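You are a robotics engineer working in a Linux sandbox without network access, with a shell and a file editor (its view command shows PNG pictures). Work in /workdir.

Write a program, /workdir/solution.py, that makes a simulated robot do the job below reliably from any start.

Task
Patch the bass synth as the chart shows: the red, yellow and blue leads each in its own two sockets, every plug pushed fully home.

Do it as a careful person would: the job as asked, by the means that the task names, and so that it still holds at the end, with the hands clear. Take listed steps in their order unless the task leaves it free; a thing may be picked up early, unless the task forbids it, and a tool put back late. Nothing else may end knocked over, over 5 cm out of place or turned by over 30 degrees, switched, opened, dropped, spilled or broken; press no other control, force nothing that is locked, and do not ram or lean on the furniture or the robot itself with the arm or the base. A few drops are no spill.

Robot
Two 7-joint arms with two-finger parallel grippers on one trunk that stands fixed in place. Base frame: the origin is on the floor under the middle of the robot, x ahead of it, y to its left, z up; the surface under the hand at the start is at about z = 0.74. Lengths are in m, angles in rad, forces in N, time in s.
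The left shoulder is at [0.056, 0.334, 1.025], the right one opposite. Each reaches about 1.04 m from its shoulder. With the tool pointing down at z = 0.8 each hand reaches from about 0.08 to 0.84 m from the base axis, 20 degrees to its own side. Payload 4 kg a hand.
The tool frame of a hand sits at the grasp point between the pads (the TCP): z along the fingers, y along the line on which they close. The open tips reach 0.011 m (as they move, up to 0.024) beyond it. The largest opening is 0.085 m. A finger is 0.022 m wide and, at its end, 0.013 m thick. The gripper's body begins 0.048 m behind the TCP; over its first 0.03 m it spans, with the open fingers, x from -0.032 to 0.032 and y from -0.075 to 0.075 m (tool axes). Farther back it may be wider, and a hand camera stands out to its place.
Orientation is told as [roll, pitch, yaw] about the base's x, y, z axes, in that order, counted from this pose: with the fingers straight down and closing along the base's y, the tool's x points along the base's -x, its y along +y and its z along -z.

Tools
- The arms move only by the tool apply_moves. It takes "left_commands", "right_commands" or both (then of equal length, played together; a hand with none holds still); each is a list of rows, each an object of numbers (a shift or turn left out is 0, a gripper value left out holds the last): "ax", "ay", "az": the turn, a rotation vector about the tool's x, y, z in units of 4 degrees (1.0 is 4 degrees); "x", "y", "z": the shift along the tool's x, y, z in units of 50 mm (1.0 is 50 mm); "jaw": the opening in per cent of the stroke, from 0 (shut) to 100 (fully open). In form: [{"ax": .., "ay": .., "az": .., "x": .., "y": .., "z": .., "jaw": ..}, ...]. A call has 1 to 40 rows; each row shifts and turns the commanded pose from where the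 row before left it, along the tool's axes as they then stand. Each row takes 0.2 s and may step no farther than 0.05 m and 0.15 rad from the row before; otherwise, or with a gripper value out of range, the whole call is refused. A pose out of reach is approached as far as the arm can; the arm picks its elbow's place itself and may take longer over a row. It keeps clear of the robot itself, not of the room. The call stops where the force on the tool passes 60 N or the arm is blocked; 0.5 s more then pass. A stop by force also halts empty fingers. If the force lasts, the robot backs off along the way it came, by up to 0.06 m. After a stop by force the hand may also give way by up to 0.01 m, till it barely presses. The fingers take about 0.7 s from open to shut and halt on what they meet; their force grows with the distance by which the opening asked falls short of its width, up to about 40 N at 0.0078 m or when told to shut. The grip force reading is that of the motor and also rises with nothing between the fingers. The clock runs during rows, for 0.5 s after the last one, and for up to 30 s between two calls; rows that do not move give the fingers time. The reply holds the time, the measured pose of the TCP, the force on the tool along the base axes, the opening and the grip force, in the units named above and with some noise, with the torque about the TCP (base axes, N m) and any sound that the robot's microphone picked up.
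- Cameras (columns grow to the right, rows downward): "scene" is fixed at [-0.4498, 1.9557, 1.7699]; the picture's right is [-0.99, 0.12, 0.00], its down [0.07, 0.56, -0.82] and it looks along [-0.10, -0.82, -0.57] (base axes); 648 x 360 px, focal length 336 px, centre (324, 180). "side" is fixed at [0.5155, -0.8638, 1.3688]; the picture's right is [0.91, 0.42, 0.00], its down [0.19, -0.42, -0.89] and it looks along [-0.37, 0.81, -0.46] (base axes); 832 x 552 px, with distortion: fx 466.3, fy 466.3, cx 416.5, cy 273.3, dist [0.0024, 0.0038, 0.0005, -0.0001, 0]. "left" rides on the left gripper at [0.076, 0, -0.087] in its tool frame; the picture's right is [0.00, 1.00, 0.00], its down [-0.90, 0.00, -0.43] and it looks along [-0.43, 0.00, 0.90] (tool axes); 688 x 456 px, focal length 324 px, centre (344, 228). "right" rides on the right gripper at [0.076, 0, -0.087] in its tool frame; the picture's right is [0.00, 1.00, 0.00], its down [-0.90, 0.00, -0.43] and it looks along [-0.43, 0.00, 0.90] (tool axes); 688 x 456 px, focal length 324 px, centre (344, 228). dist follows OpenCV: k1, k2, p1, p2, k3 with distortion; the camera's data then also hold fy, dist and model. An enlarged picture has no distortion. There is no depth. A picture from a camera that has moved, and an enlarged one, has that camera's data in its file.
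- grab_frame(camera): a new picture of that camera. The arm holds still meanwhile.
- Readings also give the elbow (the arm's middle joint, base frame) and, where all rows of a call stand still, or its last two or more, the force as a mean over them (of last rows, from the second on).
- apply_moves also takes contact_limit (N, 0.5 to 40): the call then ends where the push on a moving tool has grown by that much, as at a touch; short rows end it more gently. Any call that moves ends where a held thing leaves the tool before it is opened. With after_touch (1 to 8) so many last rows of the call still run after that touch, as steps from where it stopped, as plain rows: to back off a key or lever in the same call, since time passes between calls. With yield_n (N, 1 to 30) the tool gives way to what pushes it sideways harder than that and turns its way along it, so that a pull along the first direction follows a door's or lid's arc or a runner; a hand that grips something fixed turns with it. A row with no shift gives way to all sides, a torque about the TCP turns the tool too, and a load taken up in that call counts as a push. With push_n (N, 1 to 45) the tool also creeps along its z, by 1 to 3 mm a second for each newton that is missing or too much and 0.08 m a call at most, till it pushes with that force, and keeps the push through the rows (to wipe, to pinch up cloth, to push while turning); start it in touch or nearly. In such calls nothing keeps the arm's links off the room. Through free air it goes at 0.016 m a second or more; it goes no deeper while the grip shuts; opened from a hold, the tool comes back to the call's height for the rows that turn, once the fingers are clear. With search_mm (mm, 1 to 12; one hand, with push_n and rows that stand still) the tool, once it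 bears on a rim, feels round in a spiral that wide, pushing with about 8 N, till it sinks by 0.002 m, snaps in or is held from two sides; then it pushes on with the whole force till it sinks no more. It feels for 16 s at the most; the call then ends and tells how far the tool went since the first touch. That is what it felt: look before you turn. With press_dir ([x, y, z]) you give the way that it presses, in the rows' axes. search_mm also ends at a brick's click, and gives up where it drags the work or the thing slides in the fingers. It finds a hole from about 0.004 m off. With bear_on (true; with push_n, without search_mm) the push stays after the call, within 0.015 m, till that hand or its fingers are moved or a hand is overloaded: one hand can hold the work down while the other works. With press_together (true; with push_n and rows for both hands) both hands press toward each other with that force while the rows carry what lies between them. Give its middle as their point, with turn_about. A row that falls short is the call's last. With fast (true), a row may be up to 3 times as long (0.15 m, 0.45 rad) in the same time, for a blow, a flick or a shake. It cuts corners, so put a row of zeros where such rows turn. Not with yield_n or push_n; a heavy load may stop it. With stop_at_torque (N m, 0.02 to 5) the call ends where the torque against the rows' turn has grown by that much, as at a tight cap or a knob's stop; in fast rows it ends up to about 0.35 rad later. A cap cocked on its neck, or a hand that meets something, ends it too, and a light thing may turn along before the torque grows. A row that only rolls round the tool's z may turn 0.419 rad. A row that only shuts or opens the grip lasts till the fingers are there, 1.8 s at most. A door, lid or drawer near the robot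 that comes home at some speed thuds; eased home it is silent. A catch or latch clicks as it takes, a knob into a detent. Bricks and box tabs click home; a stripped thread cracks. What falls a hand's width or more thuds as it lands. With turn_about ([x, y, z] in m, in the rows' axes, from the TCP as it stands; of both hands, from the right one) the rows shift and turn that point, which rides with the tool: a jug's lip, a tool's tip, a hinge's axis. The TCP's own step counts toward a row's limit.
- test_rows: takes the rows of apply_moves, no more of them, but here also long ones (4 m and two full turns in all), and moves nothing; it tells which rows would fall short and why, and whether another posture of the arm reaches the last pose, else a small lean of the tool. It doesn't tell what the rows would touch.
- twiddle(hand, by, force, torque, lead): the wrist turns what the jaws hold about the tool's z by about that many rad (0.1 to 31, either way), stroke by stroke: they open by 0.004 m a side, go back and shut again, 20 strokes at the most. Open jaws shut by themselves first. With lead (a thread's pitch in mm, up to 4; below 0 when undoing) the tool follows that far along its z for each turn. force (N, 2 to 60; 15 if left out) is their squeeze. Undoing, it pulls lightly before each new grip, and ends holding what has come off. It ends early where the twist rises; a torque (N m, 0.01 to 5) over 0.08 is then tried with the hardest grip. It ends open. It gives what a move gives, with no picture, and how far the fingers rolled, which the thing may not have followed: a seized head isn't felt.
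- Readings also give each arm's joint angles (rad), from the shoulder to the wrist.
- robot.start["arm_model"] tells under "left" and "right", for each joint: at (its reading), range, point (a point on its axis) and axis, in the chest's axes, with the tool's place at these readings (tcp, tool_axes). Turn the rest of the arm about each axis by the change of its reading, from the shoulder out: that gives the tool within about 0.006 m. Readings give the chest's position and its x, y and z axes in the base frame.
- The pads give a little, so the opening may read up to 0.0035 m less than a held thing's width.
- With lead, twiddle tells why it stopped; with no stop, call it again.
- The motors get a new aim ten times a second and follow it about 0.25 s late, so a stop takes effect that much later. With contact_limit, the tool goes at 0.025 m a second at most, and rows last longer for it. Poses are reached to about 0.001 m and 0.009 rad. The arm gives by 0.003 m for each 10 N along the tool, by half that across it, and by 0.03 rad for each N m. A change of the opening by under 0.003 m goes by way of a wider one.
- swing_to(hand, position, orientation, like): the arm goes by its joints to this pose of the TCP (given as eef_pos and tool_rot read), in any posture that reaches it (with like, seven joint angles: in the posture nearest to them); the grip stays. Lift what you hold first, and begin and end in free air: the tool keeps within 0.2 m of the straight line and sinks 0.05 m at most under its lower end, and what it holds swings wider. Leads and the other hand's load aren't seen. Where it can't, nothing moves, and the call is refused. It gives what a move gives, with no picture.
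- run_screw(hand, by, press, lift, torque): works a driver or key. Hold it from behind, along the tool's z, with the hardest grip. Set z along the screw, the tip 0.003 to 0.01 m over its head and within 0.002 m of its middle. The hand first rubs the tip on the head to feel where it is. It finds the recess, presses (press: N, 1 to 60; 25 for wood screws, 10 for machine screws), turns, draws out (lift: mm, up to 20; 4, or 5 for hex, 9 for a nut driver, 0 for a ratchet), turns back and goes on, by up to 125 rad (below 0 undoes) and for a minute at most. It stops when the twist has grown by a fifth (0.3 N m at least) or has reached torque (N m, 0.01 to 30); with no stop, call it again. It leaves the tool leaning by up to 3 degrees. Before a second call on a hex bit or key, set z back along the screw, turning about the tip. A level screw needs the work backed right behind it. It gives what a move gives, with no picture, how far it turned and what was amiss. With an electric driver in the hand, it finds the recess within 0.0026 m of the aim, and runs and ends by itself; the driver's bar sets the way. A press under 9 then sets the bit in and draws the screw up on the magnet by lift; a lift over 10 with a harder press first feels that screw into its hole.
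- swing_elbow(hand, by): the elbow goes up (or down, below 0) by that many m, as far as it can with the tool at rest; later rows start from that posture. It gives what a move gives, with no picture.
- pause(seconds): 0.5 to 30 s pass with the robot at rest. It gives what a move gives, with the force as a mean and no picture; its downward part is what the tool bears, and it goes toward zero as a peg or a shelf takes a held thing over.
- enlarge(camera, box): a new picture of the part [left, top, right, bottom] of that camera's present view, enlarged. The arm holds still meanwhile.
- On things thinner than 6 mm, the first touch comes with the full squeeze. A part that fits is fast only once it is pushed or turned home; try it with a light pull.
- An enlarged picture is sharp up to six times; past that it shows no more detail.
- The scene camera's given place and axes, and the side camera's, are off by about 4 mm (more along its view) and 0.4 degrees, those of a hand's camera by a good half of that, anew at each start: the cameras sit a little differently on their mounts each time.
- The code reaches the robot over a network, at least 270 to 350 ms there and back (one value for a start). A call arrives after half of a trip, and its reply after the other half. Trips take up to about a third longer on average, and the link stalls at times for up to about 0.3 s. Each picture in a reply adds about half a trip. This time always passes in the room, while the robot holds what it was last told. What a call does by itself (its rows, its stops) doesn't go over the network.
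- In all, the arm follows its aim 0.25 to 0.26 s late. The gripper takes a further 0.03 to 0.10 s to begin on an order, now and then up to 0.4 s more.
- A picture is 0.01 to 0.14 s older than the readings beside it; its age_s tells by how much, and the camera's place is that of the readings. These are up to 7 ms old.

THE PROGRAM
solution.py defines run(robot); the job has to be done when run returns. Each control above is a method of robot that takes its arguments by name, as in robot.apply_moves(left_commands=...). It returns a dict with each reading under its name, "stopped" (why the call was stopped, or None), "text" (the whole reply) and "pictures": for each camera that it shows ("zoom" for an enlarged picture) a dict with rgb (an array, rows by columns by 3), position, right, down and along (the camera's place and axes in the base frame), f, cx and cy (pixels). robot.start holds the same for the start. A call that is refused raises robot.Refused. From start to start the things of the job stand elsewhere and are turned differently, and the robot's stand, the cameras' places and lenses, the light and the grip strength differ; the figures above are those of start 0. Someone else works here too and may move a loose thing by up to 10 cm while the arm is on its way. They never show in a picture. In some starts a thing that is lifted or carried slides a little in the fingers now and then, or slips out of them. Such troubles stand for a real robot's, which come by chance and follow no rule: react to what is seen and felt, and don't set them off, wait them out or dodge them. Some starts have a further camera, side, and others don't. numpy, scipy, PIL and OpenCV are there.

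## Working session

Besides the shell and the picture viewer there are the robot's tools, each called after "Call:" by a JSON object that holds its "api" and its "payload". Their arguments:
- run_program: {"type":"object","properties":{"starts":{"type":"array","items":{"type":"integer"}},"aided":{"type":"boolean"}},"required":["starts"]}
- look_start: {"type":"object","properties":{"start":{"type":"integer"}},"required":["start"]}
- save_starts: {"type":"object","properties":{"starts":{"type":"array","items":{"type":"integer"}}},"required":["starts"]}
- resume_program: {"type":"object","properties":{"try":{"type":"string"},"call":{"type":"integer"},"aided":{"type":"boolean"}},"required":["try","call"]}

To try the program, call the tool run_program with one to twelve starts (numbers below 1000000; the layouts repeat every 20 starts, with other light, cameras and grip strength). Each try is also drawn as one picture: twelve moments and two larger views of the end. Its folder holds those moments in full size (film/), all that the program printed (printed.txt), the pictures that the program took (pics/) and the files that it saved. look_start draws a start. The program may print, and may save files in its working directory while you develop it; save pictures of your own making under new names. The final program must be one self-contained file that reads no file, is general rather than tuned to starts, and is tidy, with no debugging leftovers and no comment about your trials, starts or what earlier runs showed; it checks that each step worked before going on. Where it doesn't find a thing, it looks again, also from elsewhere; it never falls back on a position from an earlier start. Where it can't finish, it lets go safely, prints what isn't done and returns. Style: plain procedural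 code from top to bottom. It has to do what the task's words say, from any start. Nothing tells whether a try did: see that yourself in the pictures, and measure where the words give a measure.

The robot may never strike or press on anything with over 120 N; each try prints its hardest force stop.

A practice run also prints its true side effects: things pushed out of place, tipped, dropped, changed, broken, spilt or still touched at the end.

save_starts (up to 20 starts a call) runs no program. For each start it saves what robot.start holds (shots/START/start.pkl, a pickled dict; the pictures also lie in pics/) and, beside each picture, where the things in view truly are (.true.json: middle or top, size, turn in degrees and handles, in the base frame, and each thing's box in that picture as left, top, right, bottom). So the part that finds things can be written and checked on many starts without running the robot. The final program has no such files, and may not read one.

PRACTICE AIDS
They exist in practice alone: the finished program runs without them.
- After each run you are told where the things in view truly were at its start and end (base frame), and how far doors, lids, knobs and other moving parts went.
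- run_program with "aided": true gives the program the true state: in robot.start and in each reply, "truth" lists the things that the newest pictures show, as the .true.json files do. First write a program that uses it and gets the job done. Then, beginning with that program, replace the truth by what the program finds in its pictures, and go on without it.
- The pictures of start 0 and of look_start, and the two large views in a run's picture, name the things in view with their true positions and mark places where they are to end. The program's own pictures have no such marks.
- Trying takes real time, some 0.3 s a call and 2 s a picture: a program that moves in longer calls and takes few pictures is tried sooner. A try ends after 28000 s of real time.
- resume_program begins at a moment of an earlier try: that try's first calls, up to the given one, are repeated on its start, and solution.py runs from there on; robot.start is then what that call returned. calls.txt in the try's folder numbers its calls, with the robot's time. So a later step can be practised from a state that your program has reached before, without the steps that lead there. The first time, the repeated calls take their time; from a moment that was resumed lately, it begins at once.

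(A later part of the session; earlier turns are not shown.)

View /workdir/pics/all_left0.png

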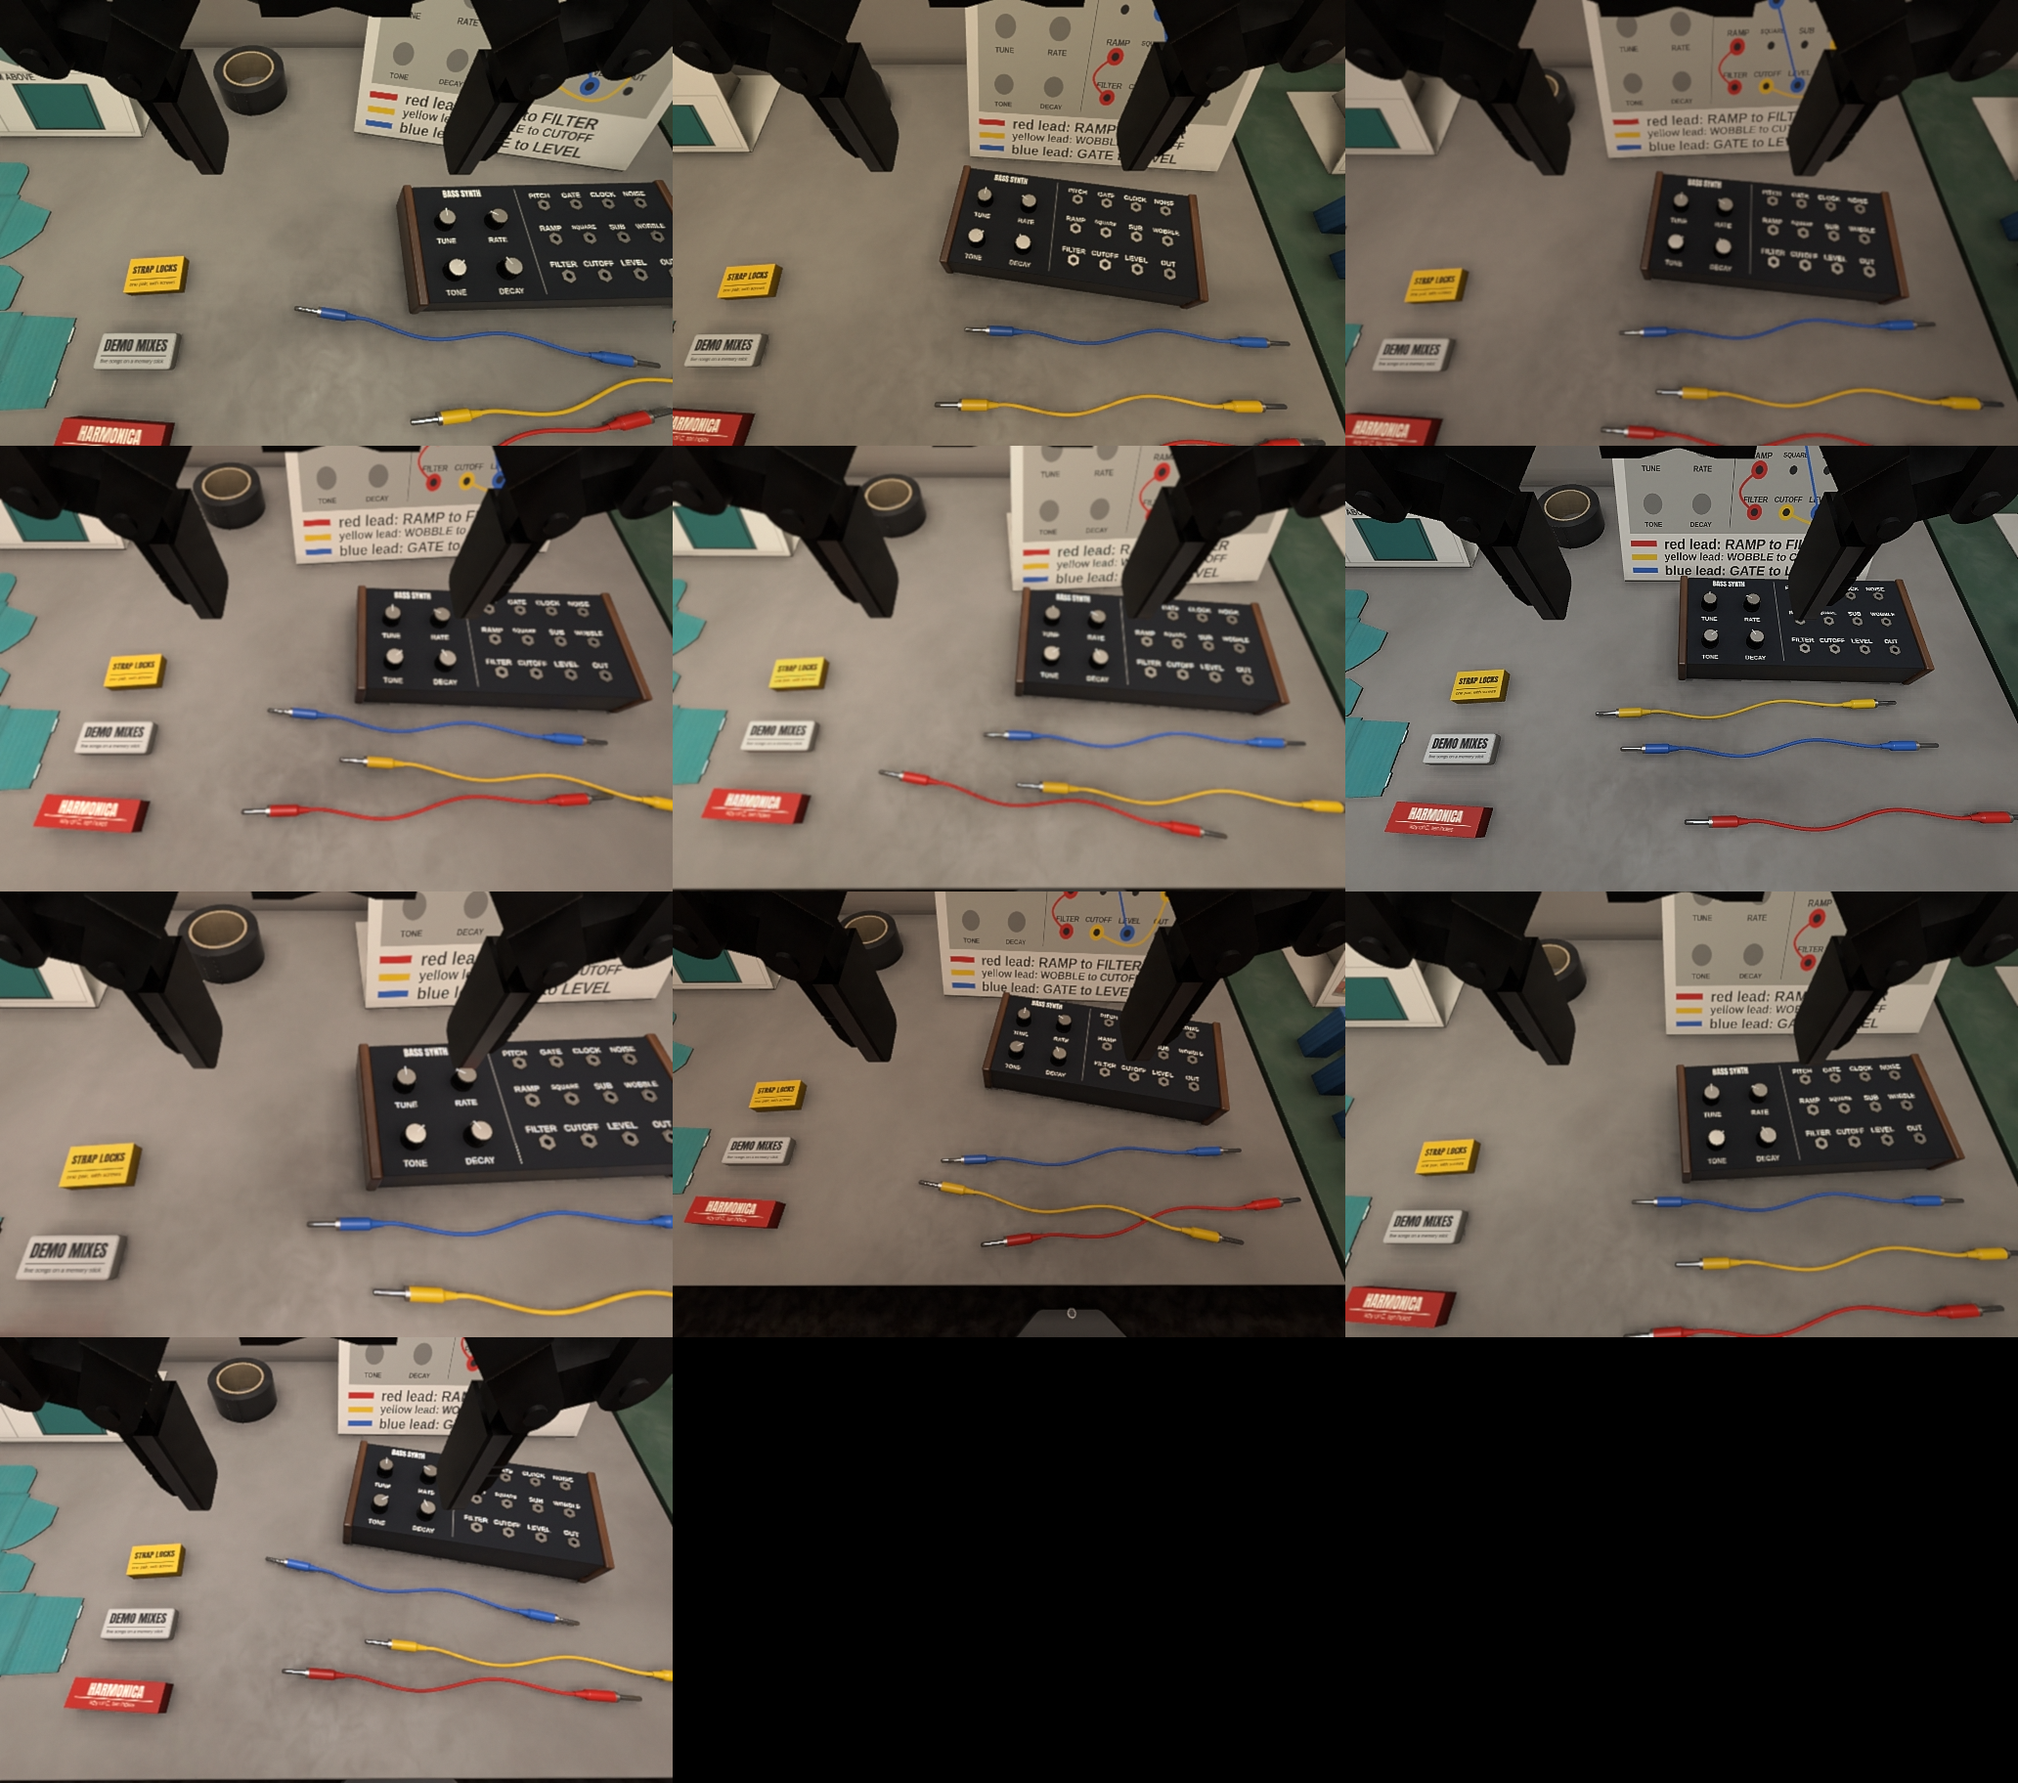

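View /workdir/pics/all_right1.png

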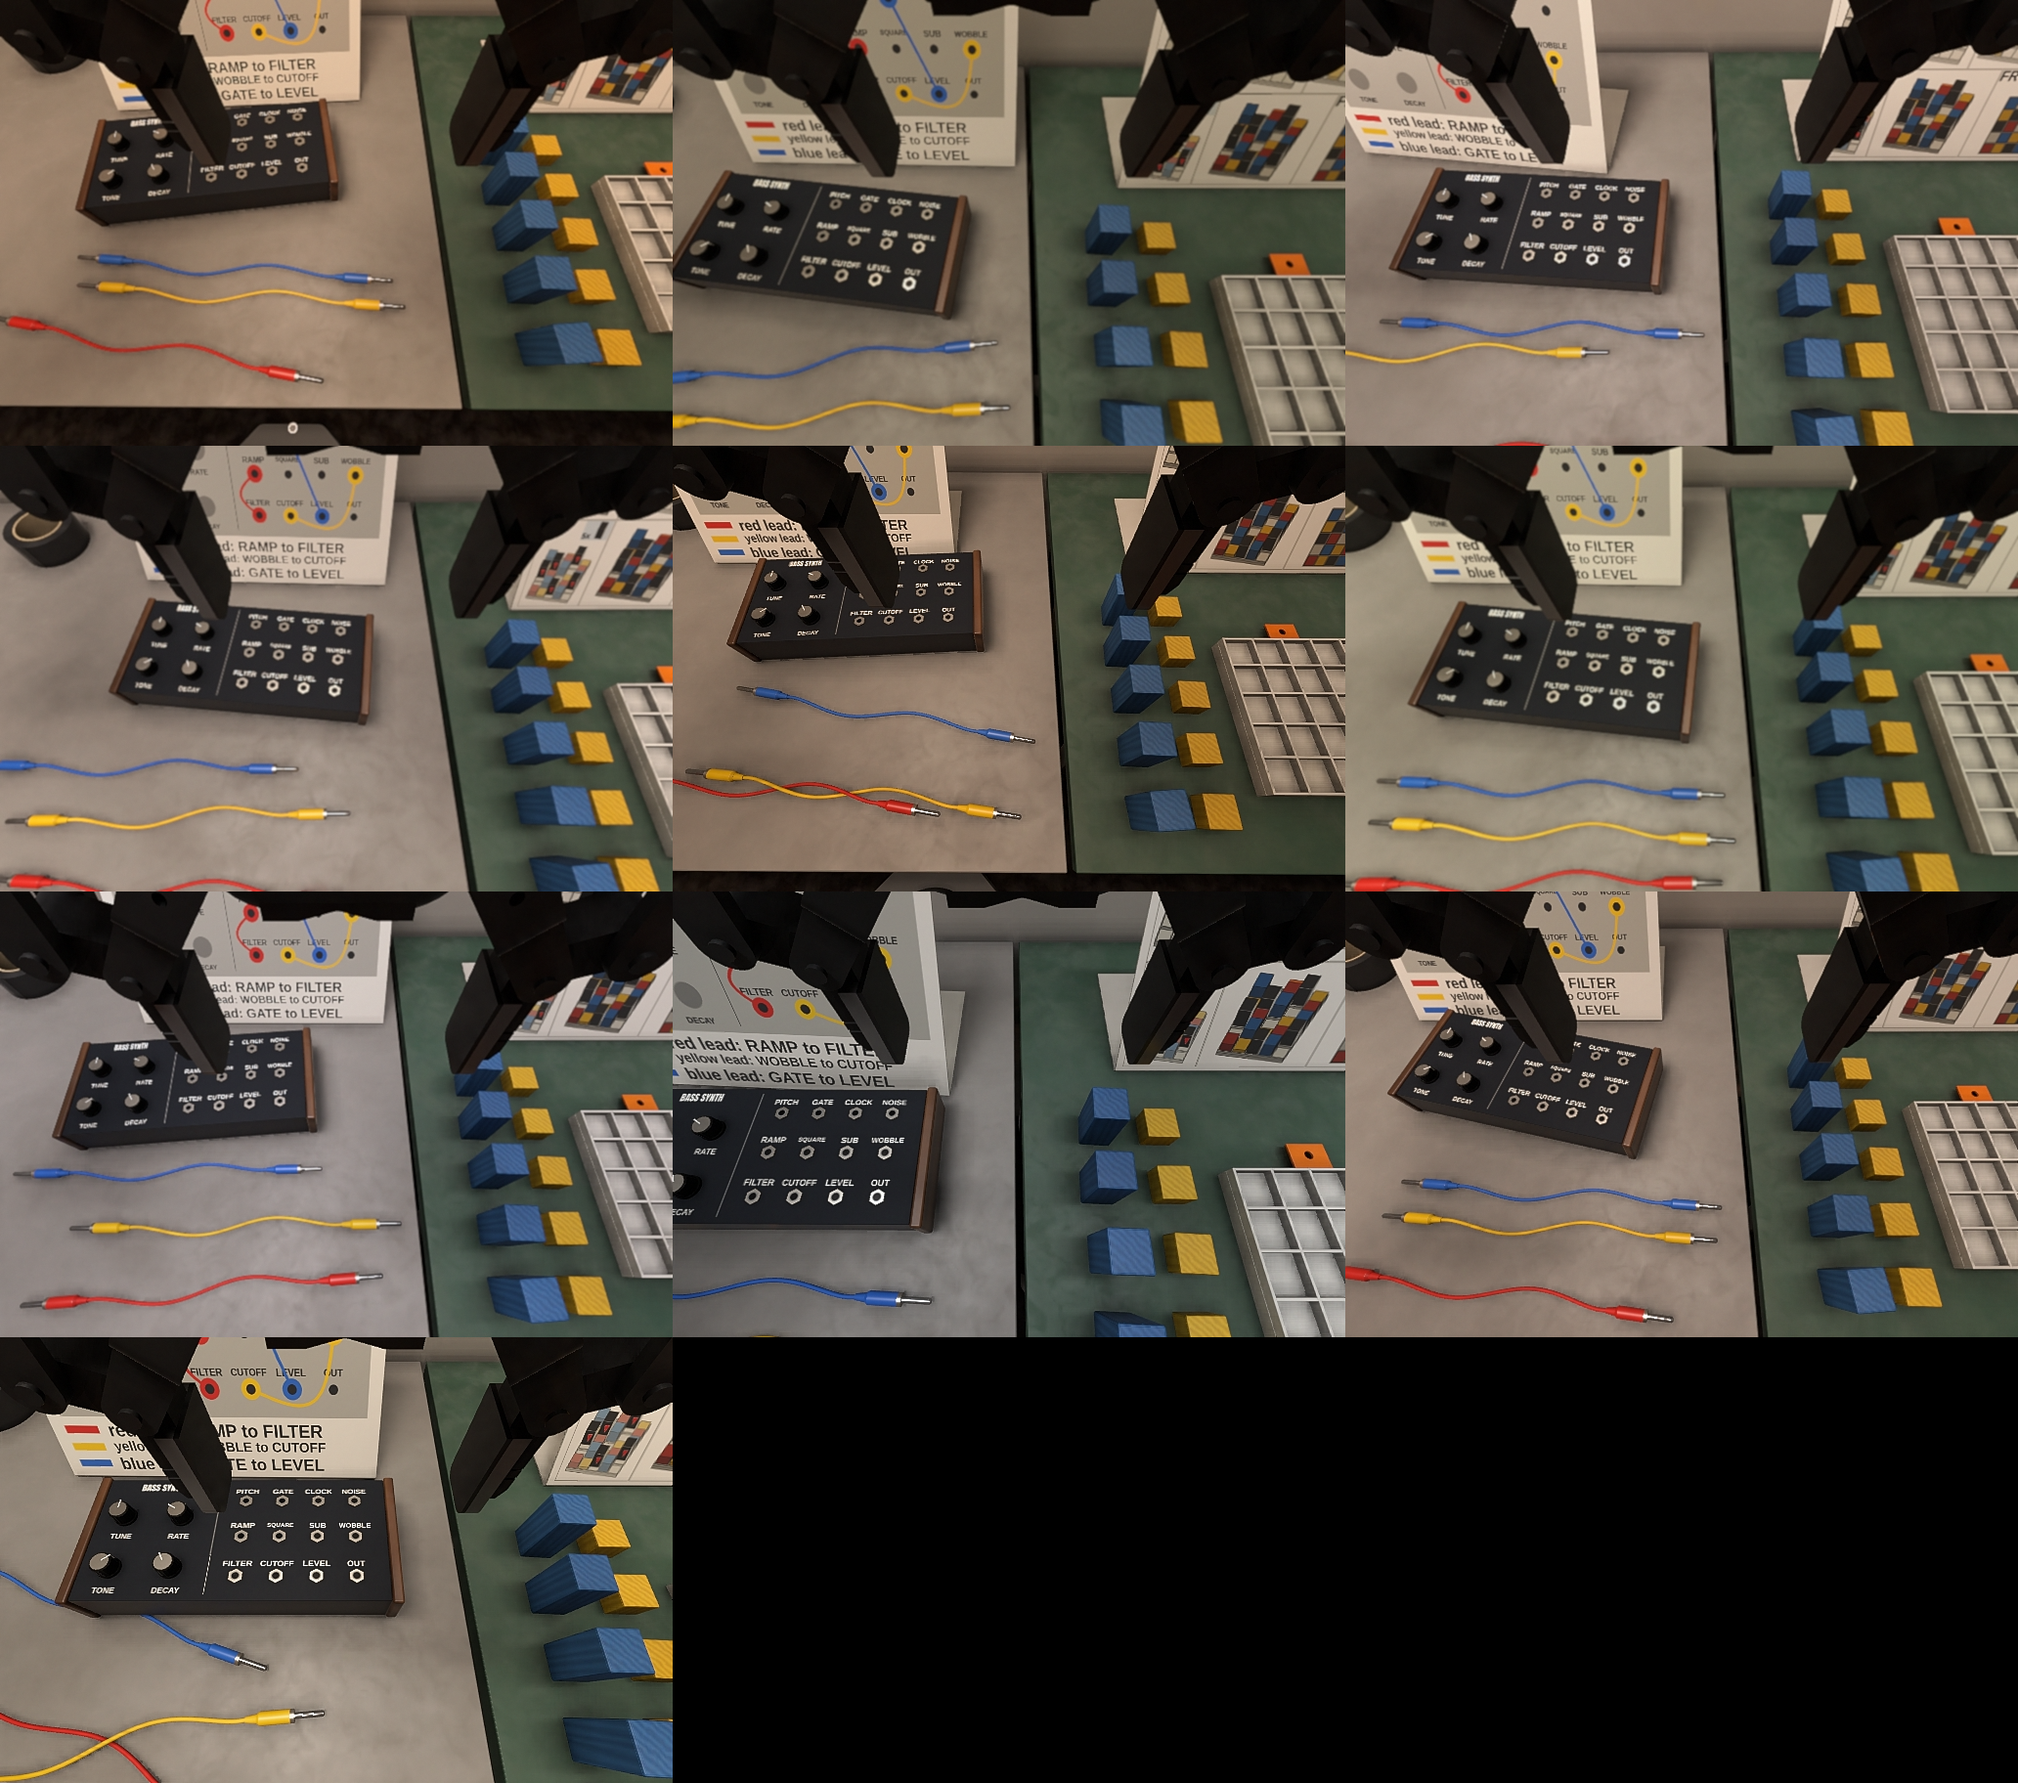

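```bash
mkdir -p /workdir/dev && cd /workdir && cat > dev/lib0.py <<'E'
import time, pickle
import numpy as np, cv2
from scipy.spatial.transform import Rotation as Rot
R0 = np.diag([-1., 1., -1.])
S = {}
def unit(v):
    v = np.asarray(v, float); return v / np.linalg.norm(v)
def note(r):
    S['r'] = r
    return r
def pose(h, r=None):
    r = r or S['r']
    return np.array(r[h + '_eef_pos']), Rot.from_euler('xyz', r[h + '_tool_rot']).as_matrix() @ R0
def rpy(R):
    return Rot.from_matrix(R @ R0).as_euler('xyz')
def frame(z, x):
    z = unit(z); x = unit(np.asarray(x, float) - z * np.dot(x, z))
    return np.column_stack([x, np.cross(z, x), z])
def path(p0, Ra, p1, Rb, step=0.035, turn=0.12, n=None):
    rv = Rot.from_matrix(Ra.T @ Rb).as_rotvec()
    n = n or max(1, int(np.ceil(max(np.linalg.norm(p1 - p0) / step, np.linalg.norm(rv) / turn))))
    return [(p0 + (p1 - p0) * k / n, Ra @ Rot.from_rotvec(rv * k / n).as_matrix()) for k in range(1, n + 1)]
def rows_of(p, R, poses, jaw=None):
    out = []
    for q, Q in poses:
        d = R.T @ (q - p) / 0.05
        a = Rot.from_matrix(R.T @ Q).as_rotvec() / np.radians(4)
        row = dict(x=float(d[0]), y=float(d[1]), z=float(d[2]), ax=float(a[0]), ay=float(a[1]), az=float(a[2]))
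        if jaw is not None: row['jaw'] = float(jaw)
        out.append(row); p, R = q, Q
    return out
def go(robot, h, p1, R1=None, jaw=None, step=0.035, turn=0.12, **kw):
    p, R = pose(h)
    R1 = R if R1 is None else R1
    p1 = np.asarray(p1, float)
    rows = rows_of(p, R, path(p, R, p1, R1, step, turn), jaw)
    for i in range(0, len(rows), 40):
        r = note(robot.apply_moves(**{h + '_commands': rows[i:i + 40]}, **kw))
        if r['stopped']: break
    p, R = pose(h)
    print('go', h, np.round(p1, 4), 'err', np.round((p - p1) * 1000, 1), 'rot', round(float(np.linalg.norm(Rot.from_matrix(R.T @ R1).as_rotvec())), 4), 'stop', r['stopped'], 'F', r[h + '_ft_force'], 'open', r[h + '_opening'], 'q', r[h + '_joint angles'], 't', r['time'], list(r.get('pictures', {})))
    return r
def jaw(robot, h, j, n=1):
    r = note(robot.apply_moves(**{h + '_commands': [{'jaw': j}] * n}))
    print('jaw', h, j, r[h + '_opening'], r[h + '_grasp_force'])
    return r
def snap(robot, cam, name, box=None):
    r = robot.enlarge(camera=cam, box=box) if box else robot.grab_frame(camera=cam)
    p = r['pictures']['zoom' if box else cam]
    pickle.dump(dict(p, reading={k: v for k, v in S['r'].items() if k not in ('pictures', 'scene', 'left', 'right', 'side', 'zoom')}), open(name + '.pkl', 'wb'))
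    cv2.imwrite(name + '.png', p['rgb'][:, :, ::-1])
    return p
E
cat > dev/e1.py <<'E'
def run(robot):
    note(robot.start)
    t=time.time()
    r = go(robot,'left',[0.40,0.35,1.08]); print(time.time()-t); print(r['text']); print(r.keys())
    R = frame([-0.43,0,-0.9],[-1,0,0])
    r = go(robot,'right',[0.53,0.0,0.93],R); print(time.time()-t)
    r = robot.grab_frame(camera='right'); print(r.keys(), r['text']); print(time.time()-t)
    snap(robot,'right','a1')
    p=snap(robot,'right','a2',[200,80,480,266]); print({k:(v if k!='rgb' else v.shape) for k,v in p.items()})
    r = go(robot,'right',[0.37,-0.06,0.86],R); print(time.time()-t)
    snap(robot,'right','a3')
    p=snap(robot,'right','a4',[344,100,600,270]); print({k:(v if k!='rgb' else v.shape) for k,v in p.items()})
    R = frame([0.43,0,-0.9],[-1,0,0])
    r = go(robot,'right',[0.47,-0.0,1.05],R); print(time.time()-t)
    snap(robot,'right','a5')
    jaw(robot,'right',15)
    snap(robot,'right','a6')
    snap(robot,'side','a7',[450,50,832,400])
    print(r.get('truth'))
E
cat dev/lib0.py dev/e1.py > solution.py
```

```text
(no output)
```

Call:
{"api": "run_program", "payload": {"starts": [0], "aided": true}}

```text
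start 0: the program ran to its end; ended at 14 s after 13 calls; force stops 0; side effects: none; picture: runs/002_start0/film.png
truly, at the start (base frame, m): patch lead middle [0.293, 0.153, 0.743]; patch plug middle [0.258, 0.326, 0.747], turned 11.0 degrees; patch plug middle [0.329, -0.019, 0.747], turned 11.0 degrees; patch lead middle [0.349, 0.017, 0.743]; patch plug middle [0.329, 0.192, 0.747], turned 7.0 degrees; patch plug middle [0.369, -0.158, 0.747], turned 7.0 degrees; patch lead middle [0.413, 0.15, 0.743]; patch plug middle [0.439, 0.324, 0.747], turned -9.0 degrees; patch plug middle [0.386, -0.024, 0.747], turned -9.0 degrees; bass synth middle [0.52, 0.05, 0.769], turned -88.0 degrees; bass synth tone knob middle [0.477, 0.177, 0.805], turned to 200.0 degrees (shut 0.0, open 300.0); bass synth rate knob middle [0.541, 0.117, 0.805], turned to 90.0 degrees (shut 0.0, open 300.0); bass synth decay knob middle [0.479, 0.115, 0.805], turned to 120.0 degrees (shut 0.0, open 300.0); bass synth tune knob middle [0.539, 0.179, 0.805], turned to 150.0 degrees (shut 0.0, open 300.0); diffuser block middle [0.506, -0.325, 0.78], turned -93.0 degrees; diffuser block middle [0.578, -0.33, 0.78], turned -94.0 degrees
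truly, at the end (base frame, m): patch lead middle [0.293, 0.153, 0.743]; patch plug middle [0.258, 0.326, 0.747], turned 11.0 degrees; patch plug middle [0.329, -0.019, 0.747], turned 11.0 degrees; patch lead middle [0.349, 0.017, 0.743]; patch plug middle [0.329, 0.192, 0.747], turned 7.0 degrees; patch plug middle [0.369, -0.158, 0.747], turned 7.0 degrees; patch lead middle [0.413, 0.15, 0.743]; patch plug middle [0.439, 0.324, 0.747], turned -9.0 degrees; patch plug middle [0.386, -0.024, 0.747], turned -9.0 degrees; bass synth decay knob middle [0.479, 0.115, 0.805], turned to 120.0 degrees (shut 0.0, open 300.0); bass synth rate knob middle [0.541, 0.117, 0.805], turned to 90.0 degrees (shut 0.0, open 300.0); bass synth middle [0.52, 0.05, 0.769], turned -88.0 degrees; bass synth tone knob middle [0.477, 0.177, 0.805], turned to 200.0 degrees (shut 0.0, open 300.0); bass synth tune knob middle [0.539, 0.179, 0.805], turned to 150.0 degrees (shut 0.0, open 300.0); demo tin middle [0.395, 0.54, 0.748], turned -90.0 degrees; patch chart middle [0.785, 0.058, 0.873], turned -100.0 degrees
truly, parts that move: bass synth tone knob turns from 0 (shut) to 300 (open) degrees: 200 at the start, 200 to 200 on the way, 200 at the end; bass synth rate knob turns from 0 (shut) to 300 (open) degrees: 90 at the start, 90 to 90 on the way, 90 at the end; bass synth decay knob turns from 0 (shut) to 300 (open) degrees: 120 at the start, 120 to 120 on the way, 120 at the end; bass synth tune knob turns from 0 (shut) to 300 (open) degrees: 150 at the start, 150 to 150 on the way, 150 at the end
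atch plug', 'centre': [0.258, 0.326, 0.747], 'size': [0.013, 0.013, 0.078], 'yaw': 11.0, 'tilt': 90, 'foot_top_z': [0.74, 0.753]}, {'name': 'patch plug', 'centre': [0.329, -0.019, 0.747], 'size': [0.013, 0.013, 0.078], 'yaw': 11.0, 'tilt': 90, 'foot_top_z': [0.74, 0.753]}, {'name': 'patch lead', 'centre': [0.349, 0.017, 0.743], 'corners': [[0.333, 0.155, 0.747], [0.365, -0.121, 0.747], [0.365, -0.121, 0.747], [0.333, 0.155, 0.747]], 'top_z': 0.747}, {'name': 'patch plug', 'centre': [0.329, 0.192, 0.747], 'size': [0.013, 0.013, 0.078], 'yaw': 7.0, 'tilt': 90, 'foot_top_z': [0.74, 0.753]}, {'name': 'patch plug', 'centre': [0.369, -0.158, 0.747], 'size': [0.013, 0.013, 0.078], 'yaw': 7.0, 'tilt': 90, 'foot_top_z': [0.74, 0.753]}, {'name': 'patch lead', 'centre': [0.413, 0.15, 0.743], 'corners': [[0.392, 0.013, 0.747], [0.392, 0.013, 0.747], [0.434, 0.287, 0.747], [0.434, 0.287, 0.747]], 'top_z': 0.747}, {'name': 'patch plug', 'centre': [0.439, 0.324, 0.747], 'size': [0.013, 0.013, 0.078], 'yaw': -9.0, 'tilt': 90, 'foot_top_z': [0.74, 0.753]}, {'name': 'patch plug', 'centre': [0.386, -0.024, 0.747], 'size': [0.013, 0.013, 0.078], 'yaw': -9.0, 'tilt': 90, 'foot_top_z': [0.74, 0.753]}, {'name': 'bass synth decay knob', 'centre': [0.479, 0.115, 0.805], 'handles': [[0.479, 0.115, 0.807]], 'moves': 'turns', 'axis': [0.0, 0.0, -1.0], 'pivot': [0.479, 0.115, 0.796], 'now': 120.0, 'shut_open': [0.0, 300.0]}, {'name': 'bass synth rate knob', 'centre': [0.541, 0.117, 0.805], 'handles': [[0.541, 0.117, 0.807]], 'moves': 'turns', 'axis': [0.0, 0.0, -1.0], 'pivot': [0.541, 0.117, 0.796], 'now': 90.0, 'shut_open': [0.0, 300.0]}, {'name': 'bass synth', 'centre': [0.52, 0.05, 0.769], 'size': [0.344, 0.156, 0.058], 'yaw': -88.0, 'tilt': 0, 'foot_top_z': [0.74, 0.798]}, {'name': 'bass synth tone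 knob', 'centre': [0.477, 0.177, 0.805], 'handles': [[0.477, 0.177, 0.807]], 'moves': 'turns', 'axis': [0.0, 0.0, -1.0], 'pivot': [0.477, 0.177, 0.796], 'now': 200.0, 'shut_open': [0.0, 300.0]}, {'name': 'bass synth tune knob', 'centre': [0.539, 0.179, 0.805], 'handles': [[0.539, 0.179, 0.807]], 'moves': 'turns', 'axis': [0.0, 0.0, -1.0], 'pivot': [0.539, 0.179, 0.796], 'now': 150.0, 'shut_open': [0.0, 300.0]}, {'name': 'demo tin', 'centre': [0.395, 0.54, 0.748], 'size': [0.088, 0.04, 0.017], 'yaw': -90.0, 'tilt': 0, 'foot_top_z': [0.74, 0.757]}, {'name': 'patch chart', 'centre': [0.785, 0.058, 0.873], 'size': [0.42, 0.193, 0.265], 'yaw': -100.0, 'tilt': 0, 'foot_top_z': [0.74, 1.005]}]
```

```bash
cd /workdir; ls -R runs/002_start0 | tr '\n' ' '; cut -c1-400 runs/002_start0/printed.txt; cat runs/002_start0/calls.txt | cut -c1-200
```

```text
runs/002_start0: a1.pkl a1.png a2.pkl a2.png a3.pkl a3.png a4.pkl a4.png a5.pkl a5.png a6.pkl a6.png a7.pkl a7.png calls.txt film film.png pics printed.txt solution.py  runs/002_start0/film: 00_0s.png 01_0s.png 02_7s.png 03_7s.png 04_7s.png 05_7s.png 06_13s.png 07_13s.png 08_13s.png 09_13s.png 10_14s.png 11_14s.png  runs/002_start0/pics: 000_left.json 000_left.png 000_right.json 000_right.png 000_scene.json 000_scene.png 000_side.json 000_side.png 003_right.json 003_right.png 004_right.json 004_right.png 005_zoom.json 005_zoom.png 008_right.json 008_right.png 009_zoom.json 009_zoom.png 011_right.json 011_right.png 014_right.json 014_right.png 015_zoom.json 015_zoom.png go left [0.4  0.35 1.08] err [ 0.1  0.5 -0.2] rot 0.0036 stop None F [-0.3, -0.4, 0.1] open 0.0852 q [-1.141, 0.518, -1.662, 1.649, 0.517, 1.543, 2.594] t 1.2 []
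1.0386953353881836
time: 1.2
left_eef_pos: [0.4001, 0.3505, 1.0798]
left_tool_rot: [-0.002, -0.005, 0.002]
left_ft_force: [-0.3, -0.4, 0.1]
left_wrist_torque: [0.0, -0.02, 0.01]
left_opening: 0.0852
left_grasp_force: 0.0
left_joint angles: [-1.141, 0.518, -1.662, 1.649, 0.517, 1.543, 2.594]
left_elbow: [0.1324, 0.518, 1.3952]
right_eef_pos: [0.5354, -0.0926, 1.005]
right_tool_rot: [0.0, 0.0, 0.0]
right_ft_force: [-0.8, -1.0, -0.1]
right_wrist_torque: [0.01, -0.01, -0.02]
right_opening: 0.0851
right_grasp_force: 0.1
right_joint angles: [0.188, 0.616, -0.513, 1.208, 0.293, 1.388, 2.468]
right_elbow: [0.2967, -0.2924, 1.3694]
left joints allow a turn about the tool's z of: [1.047, -6.109]
chest position: [-0.0001, -0.0002, 1.0249]
chest axes: [[1.0, 0.0, 0.0], [0.0, 1.0, 0.0], [0.0, 0.0, 1.0]]
dict_keys(['stopped', 'text', 'time', 'left_eef_pos', 'left_tool_rot', 'left_ft_force', 'left_wrist_torque', 'left_opening', 'left_grasp_force', 'left_joint angles', 'left_elbow', 'right_eef_pos', 'right_tool_rot', 'right_ft_force', 'right_wrist_torque', 'right_opening', 'right_grasp_force', 'right_joint angles', 'right_elbow', "left joints allow a turn about the tool's z of", 'chest position', 'c
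go right [0.53 0.   0.93] err [-1.1  0.2 -0.2] rot 0.0024 stop None F [0.0, -0.9, 0.4] open 0.0851 q [0.394, 1.129, -0.51, 0.503, 0.182, 1.922, 2.461] t 3.0 []
2.382294178009033
dict_keys(['stopped', 'text', 'taken', 'truth', 'pictures']) taken
4.002741813659668
{'position': array([ 4.9780e-01, -2.0000e-04,  1.0414e+00]), 'right': array([2.e-04, 1.e+00, 5.e-04]), 'down': array([ 1.0e+00, -2.0e-04, -1.7e-03]), 'along': array([-1.7e-03,  5.0e-04, -1.0e+00]), 'f': 795.3, 'cx': 353.8, 'cy': 362.8, 'age_s': 0.026, 'rgb': (456, 688, 3)}
go right [ 0.37 -0.06  0.86] err [ 0.9 -1.3 -0.1] rot 0.0024 stop None F [-0.1, -0.1, -0.3] open 0.0851 q [0.202, 0.813, -0.59, 1.529, 0.138, 1.253, 2.367] t 6.9 []
8.381897449493408
{'position': array([ 0.3405, -0.0622,  0.9713]), 'right': array([6.e-04, 1.e+00, 2.e-04]), 'down': array([ 1.e+00, -6.e-04, -2.e-03]), 'along': array([-2.e-03,  2.e-04, -1.e+00]), 'f': 870.2, 'cx': 0.7, 'cy': 343.3, 'age_s': 0.037, 'rgb': (456, 688, 3)}
go right [ 0.47 -0.    1.05] err [0.1 0.4 0.4] rot 0.0048 stop None F [0.5, -0.4, 0.0] open 0.0851 q [0.534, 0.358, -0.478, 1.548, 0.606, 1.079, 1.941] t 10.4 []
13.473610639572144
jaw right 15 0.0126 0.1
[{'name': 'patch lead', 'centre': [0.293, 0.153, 0.743], 'corners': [[0.266, 0.29, 0.747], [0.321, 0.017, 0.747], [0.321, 0.017, 0.747], [0.266, 0.29, 0.747]], 'top_z': 0.747}, {'name': 'patch plug', 'centre': [0.258, 0.326, 0.747], 'size': [0.013, 0.013, 0.078], 'yaw': 11.0, 'tilt': 90, 'foot_top_z': [0.74, 0.753]}, {'name': 'patch plug', 'centre': [0.329, -0.019, 0.747], 'size': [0.013, 0.013, 0
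1 1.2 s apply_moves
2 3.0 s apply_moves
3 3.4 s grab_frame
4 3.9 s grab_frame
5 4.4 s enlarge
6 6.9 s apply_moves
7 7.2 s grab_frame
8 7.7 s enlarge
9 10.4 s apply_moves
10 10.7 s grab_frame
11 12.6 s apply_moves
12 12.9 s grab_frame
13 13.4 s enlarge
```

```bash
cd /workdir; cat > dev/mont.py <<'E'
import sys
from PIL import Image, ImageDraw
out=sys.argv[1]; cols=int(sys.argv[2]); sc=float(sys.argv[3]); fs=sys.argv[4:]
w,h=int(688*sc),int(456*sc)
W=Image.new('RGB',(w*cols,h*((len(fs)+cols-1)//cols)))
for j,f in enumerate(fs):
    rot=f.endswith('@'); f=f.rstrip('@')
    im=Image.open(f).convert('RGB')
    if rot: im=im.rotate(180)
    k=min(w/im.width,h/im.height); im=im.resize((int(im.width*k),int(im.height*k)),Image.LANCZOS)
    ImageDraw.Draw(im).text((3,3),'/'.join(f.split('/')[-3:])[-40:],fill=(0,255,0))
    W.paste(im,((j%cols)*w,(j//cols)*h))
W.save(out)
E
d=runs/002_start0; python3 dev/mont.py pics/m.png 2 1 $d/a1.png@ $d/a2.png@ $d/a3.png@ $d/a4.png@ $d/a5.png@ $d/a6.png@ $d/a7.png $d/film/11_14s.png
```

```text
(no output)
```

View /workdir/pics/m.png

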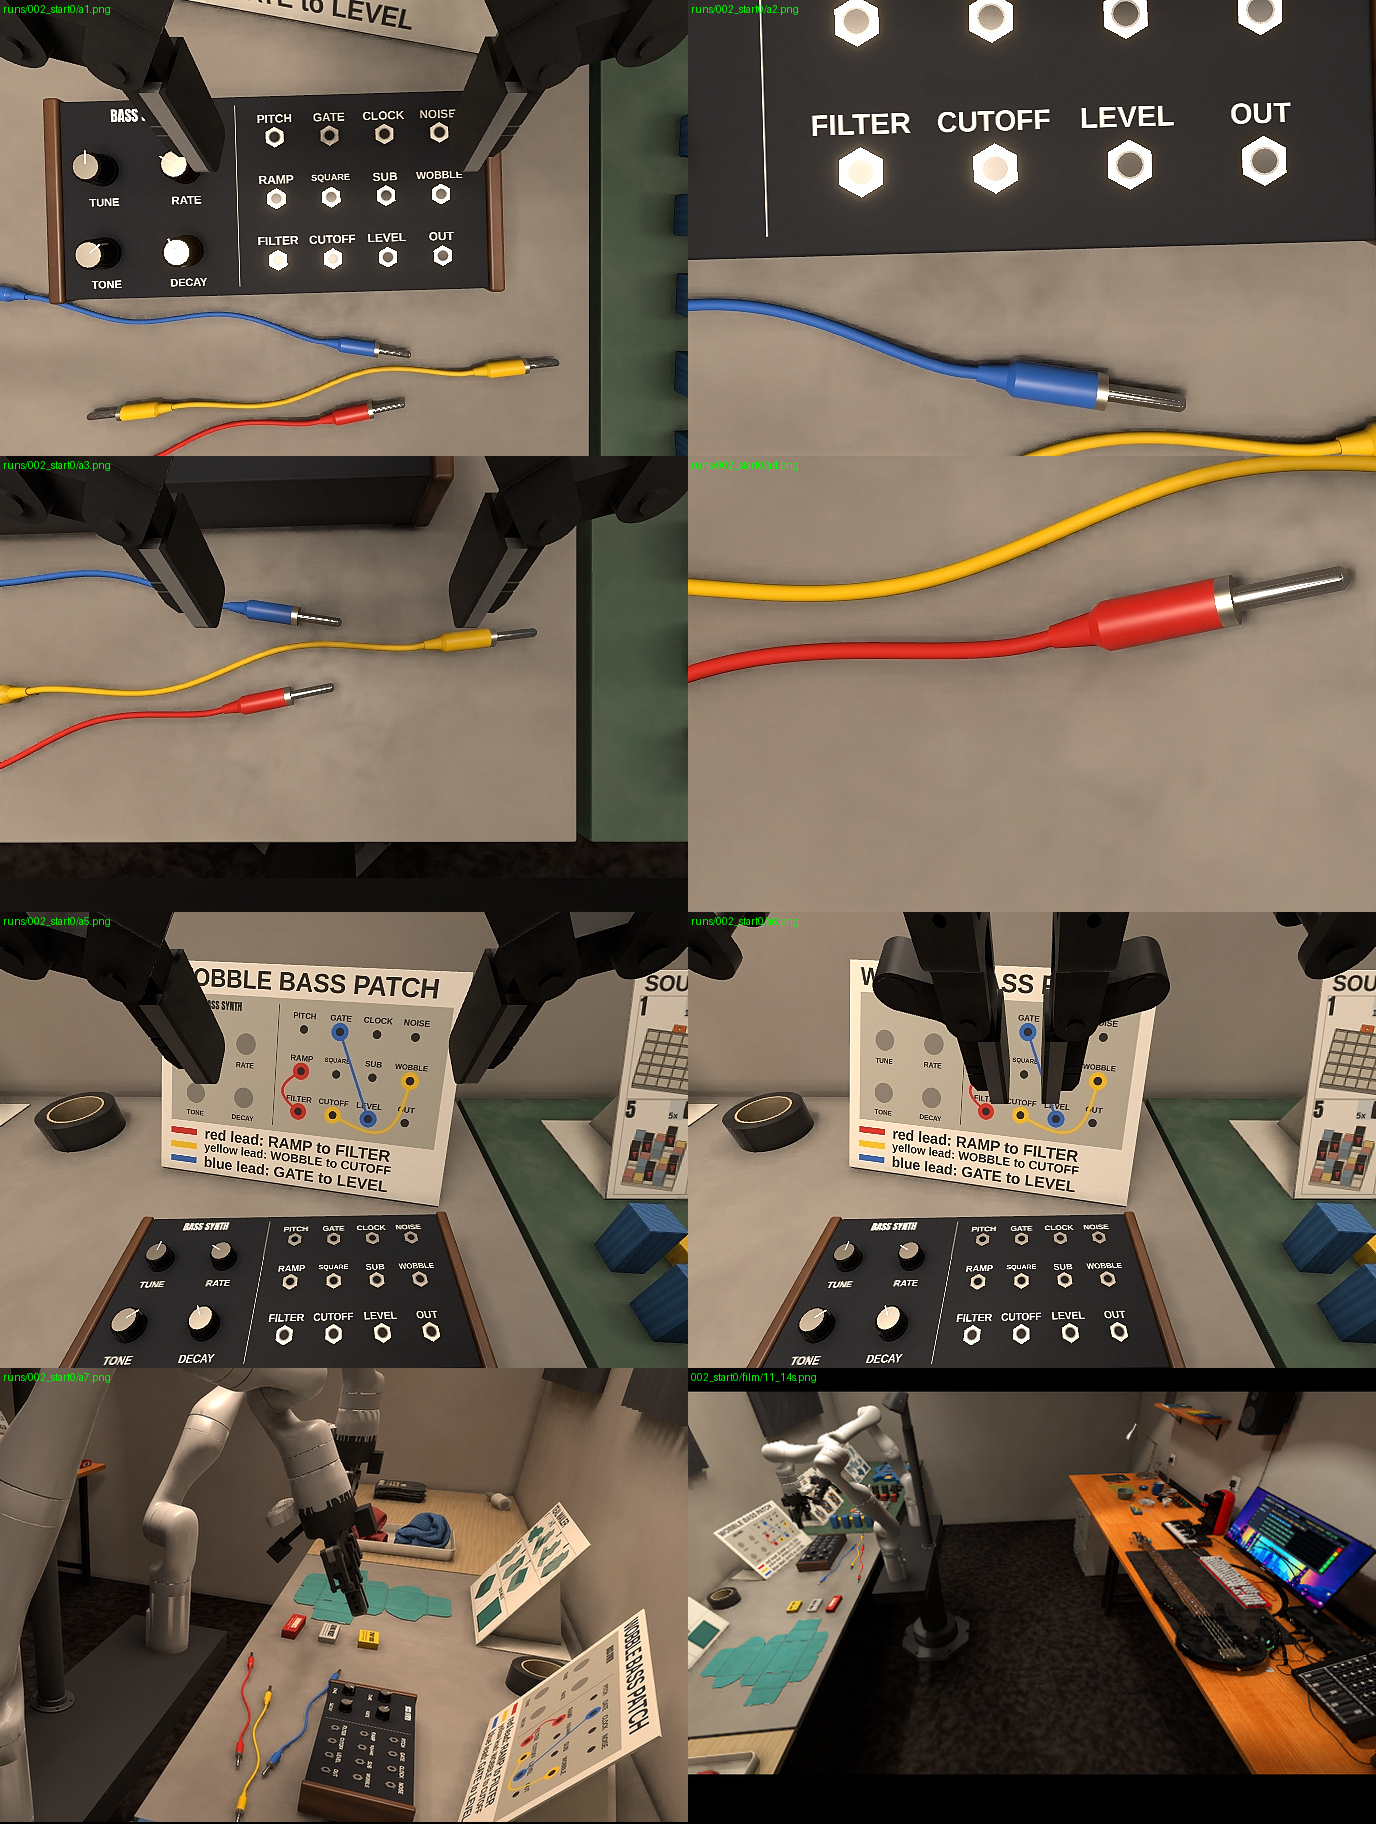

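```bash
cd /workdir; cat > dev/meas.py <<'E'
import pickle,numpy as np,cv2
def ray(p,u,v): return p['along']+p['right']*(u-p['cx'])/p['f']+p['down']*(v-p['cy'])/p['f']
def at(p,u,v,z):
    d=ray(p,u,v); return p['position']+d*(z-p['position'][2])/d[2]
p=pickle.load(open('runs/002_start0/a1.pkl','rb'))
g=p['rgb'].max(2)
c=np.array([0.52,0.05]); a=np.radians(-88); ex=np.array([np.cos(a),np.sin(a)]); ey=np.array([-ex[1],ex[0]])
for (u,v) in [(274,137),(329,135),(384,134),(439,132),(276,198),(331,196),(386,195),(441,193),(278,260),(333,258),(388,257),(443,255)]:
    u=687-u;v=455-v
    w=g[v-11:v+12,u-11:u+12]; m=(w>75).astype(np.uint8)
    cs,_=cv2.findContours(m,cv2.RETR_EXTERNAL,cv2.CHAIN_APPROX_NONE); k=max(cs,key=cv2.contourArea); M=cv2.moments(k)
    P=at(p,u-11+M['m10']/M['m00']+.5,v-11+M['m01']/M['m00']+.5,0.798)
    print(np.round(P,4),np.round([(P[:2]-c)@ex,(P[:2]-c)@ey],4),M['m00'])
p=pickle.load(open('runs/002_start0/a4.pkl','rb'))
pts={'tip':(1354,575),'collarfront':(1236,599),'collarback':(1220,602),'barrelend':(1100,626),'coneend':(1050,637)}
P={k:at(p,687-(u-688),455-(v-456),0.7465) for k,(u,v) in pts.items()}
for k in P: print(k,np.round(P[k],4),np.linalg.norm(P[k]-P['tip']))
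im=cv2.imread('runs/002_start0/a4.png')[::-1,::-1][80:230,330:688]; im2=cv2.imread('runs/002_start0/a2.png')[::-1,::-1][100:250,260:618]
cv2.imwrite('pics/m.png',cv2.resize(np.vstack([im,im2]),None,fx=3,fy=3,interpolation=cv2.INTER_CUBIC))
E
python3 dev/meas.py
```

```text
[0.5655 0.0519 0.798 ] [-0.0003  0.0456] 265.0
[0.5667 0.0108 0.798 ] [0.0408 0.0453] 260.0
[ 0.5678 -0.0305  0.798 ] [0.0821 0.045 ] 267.0
[ 0.569  -0.0716  0.798 ] [0.1232 0.0447] 264.5
[0.5193 0.0506 0.798 ] [-0.0006 -0.0007] 269.0
[0.5204 0.0095 0.798 ] [ 0.0405 -0.001 ] 262.5
[ 0.5217 -0.0317  0.798 ] [ 0.0817 -0.0012] 259.5
[ 0.5228 -0.0729  0.798 ] [ 0.1229 -0.0015] 258.5
[0.4731 0.0486 0.798 ] [-0.0002 -0.047 ] 297.0
[0.4743 0.0082 0.798 ] [ 0.0402 -0.0471] 259.5
[ 0.4755 -0.0331  0.798 ] [ 0.0815 -0.0474] 257.5
[ 0.4766 -0.0743  0.798 ] [ 0.1227 -0.0477] 259.5
tip [ 0.3382 -0.0569  0.7465] 0.0
collarfront [ 0.332  -0.0264  0.7465] 0.031110919301269975
collarback [ 0.3312 -0.0223  0.7465] 0.03531668611738365
barrelend [0.325  0.0087 0.7465] 0.06693998123370655
coneend [0.3222 0.0217 0.7465] 0.08016933637429582
```

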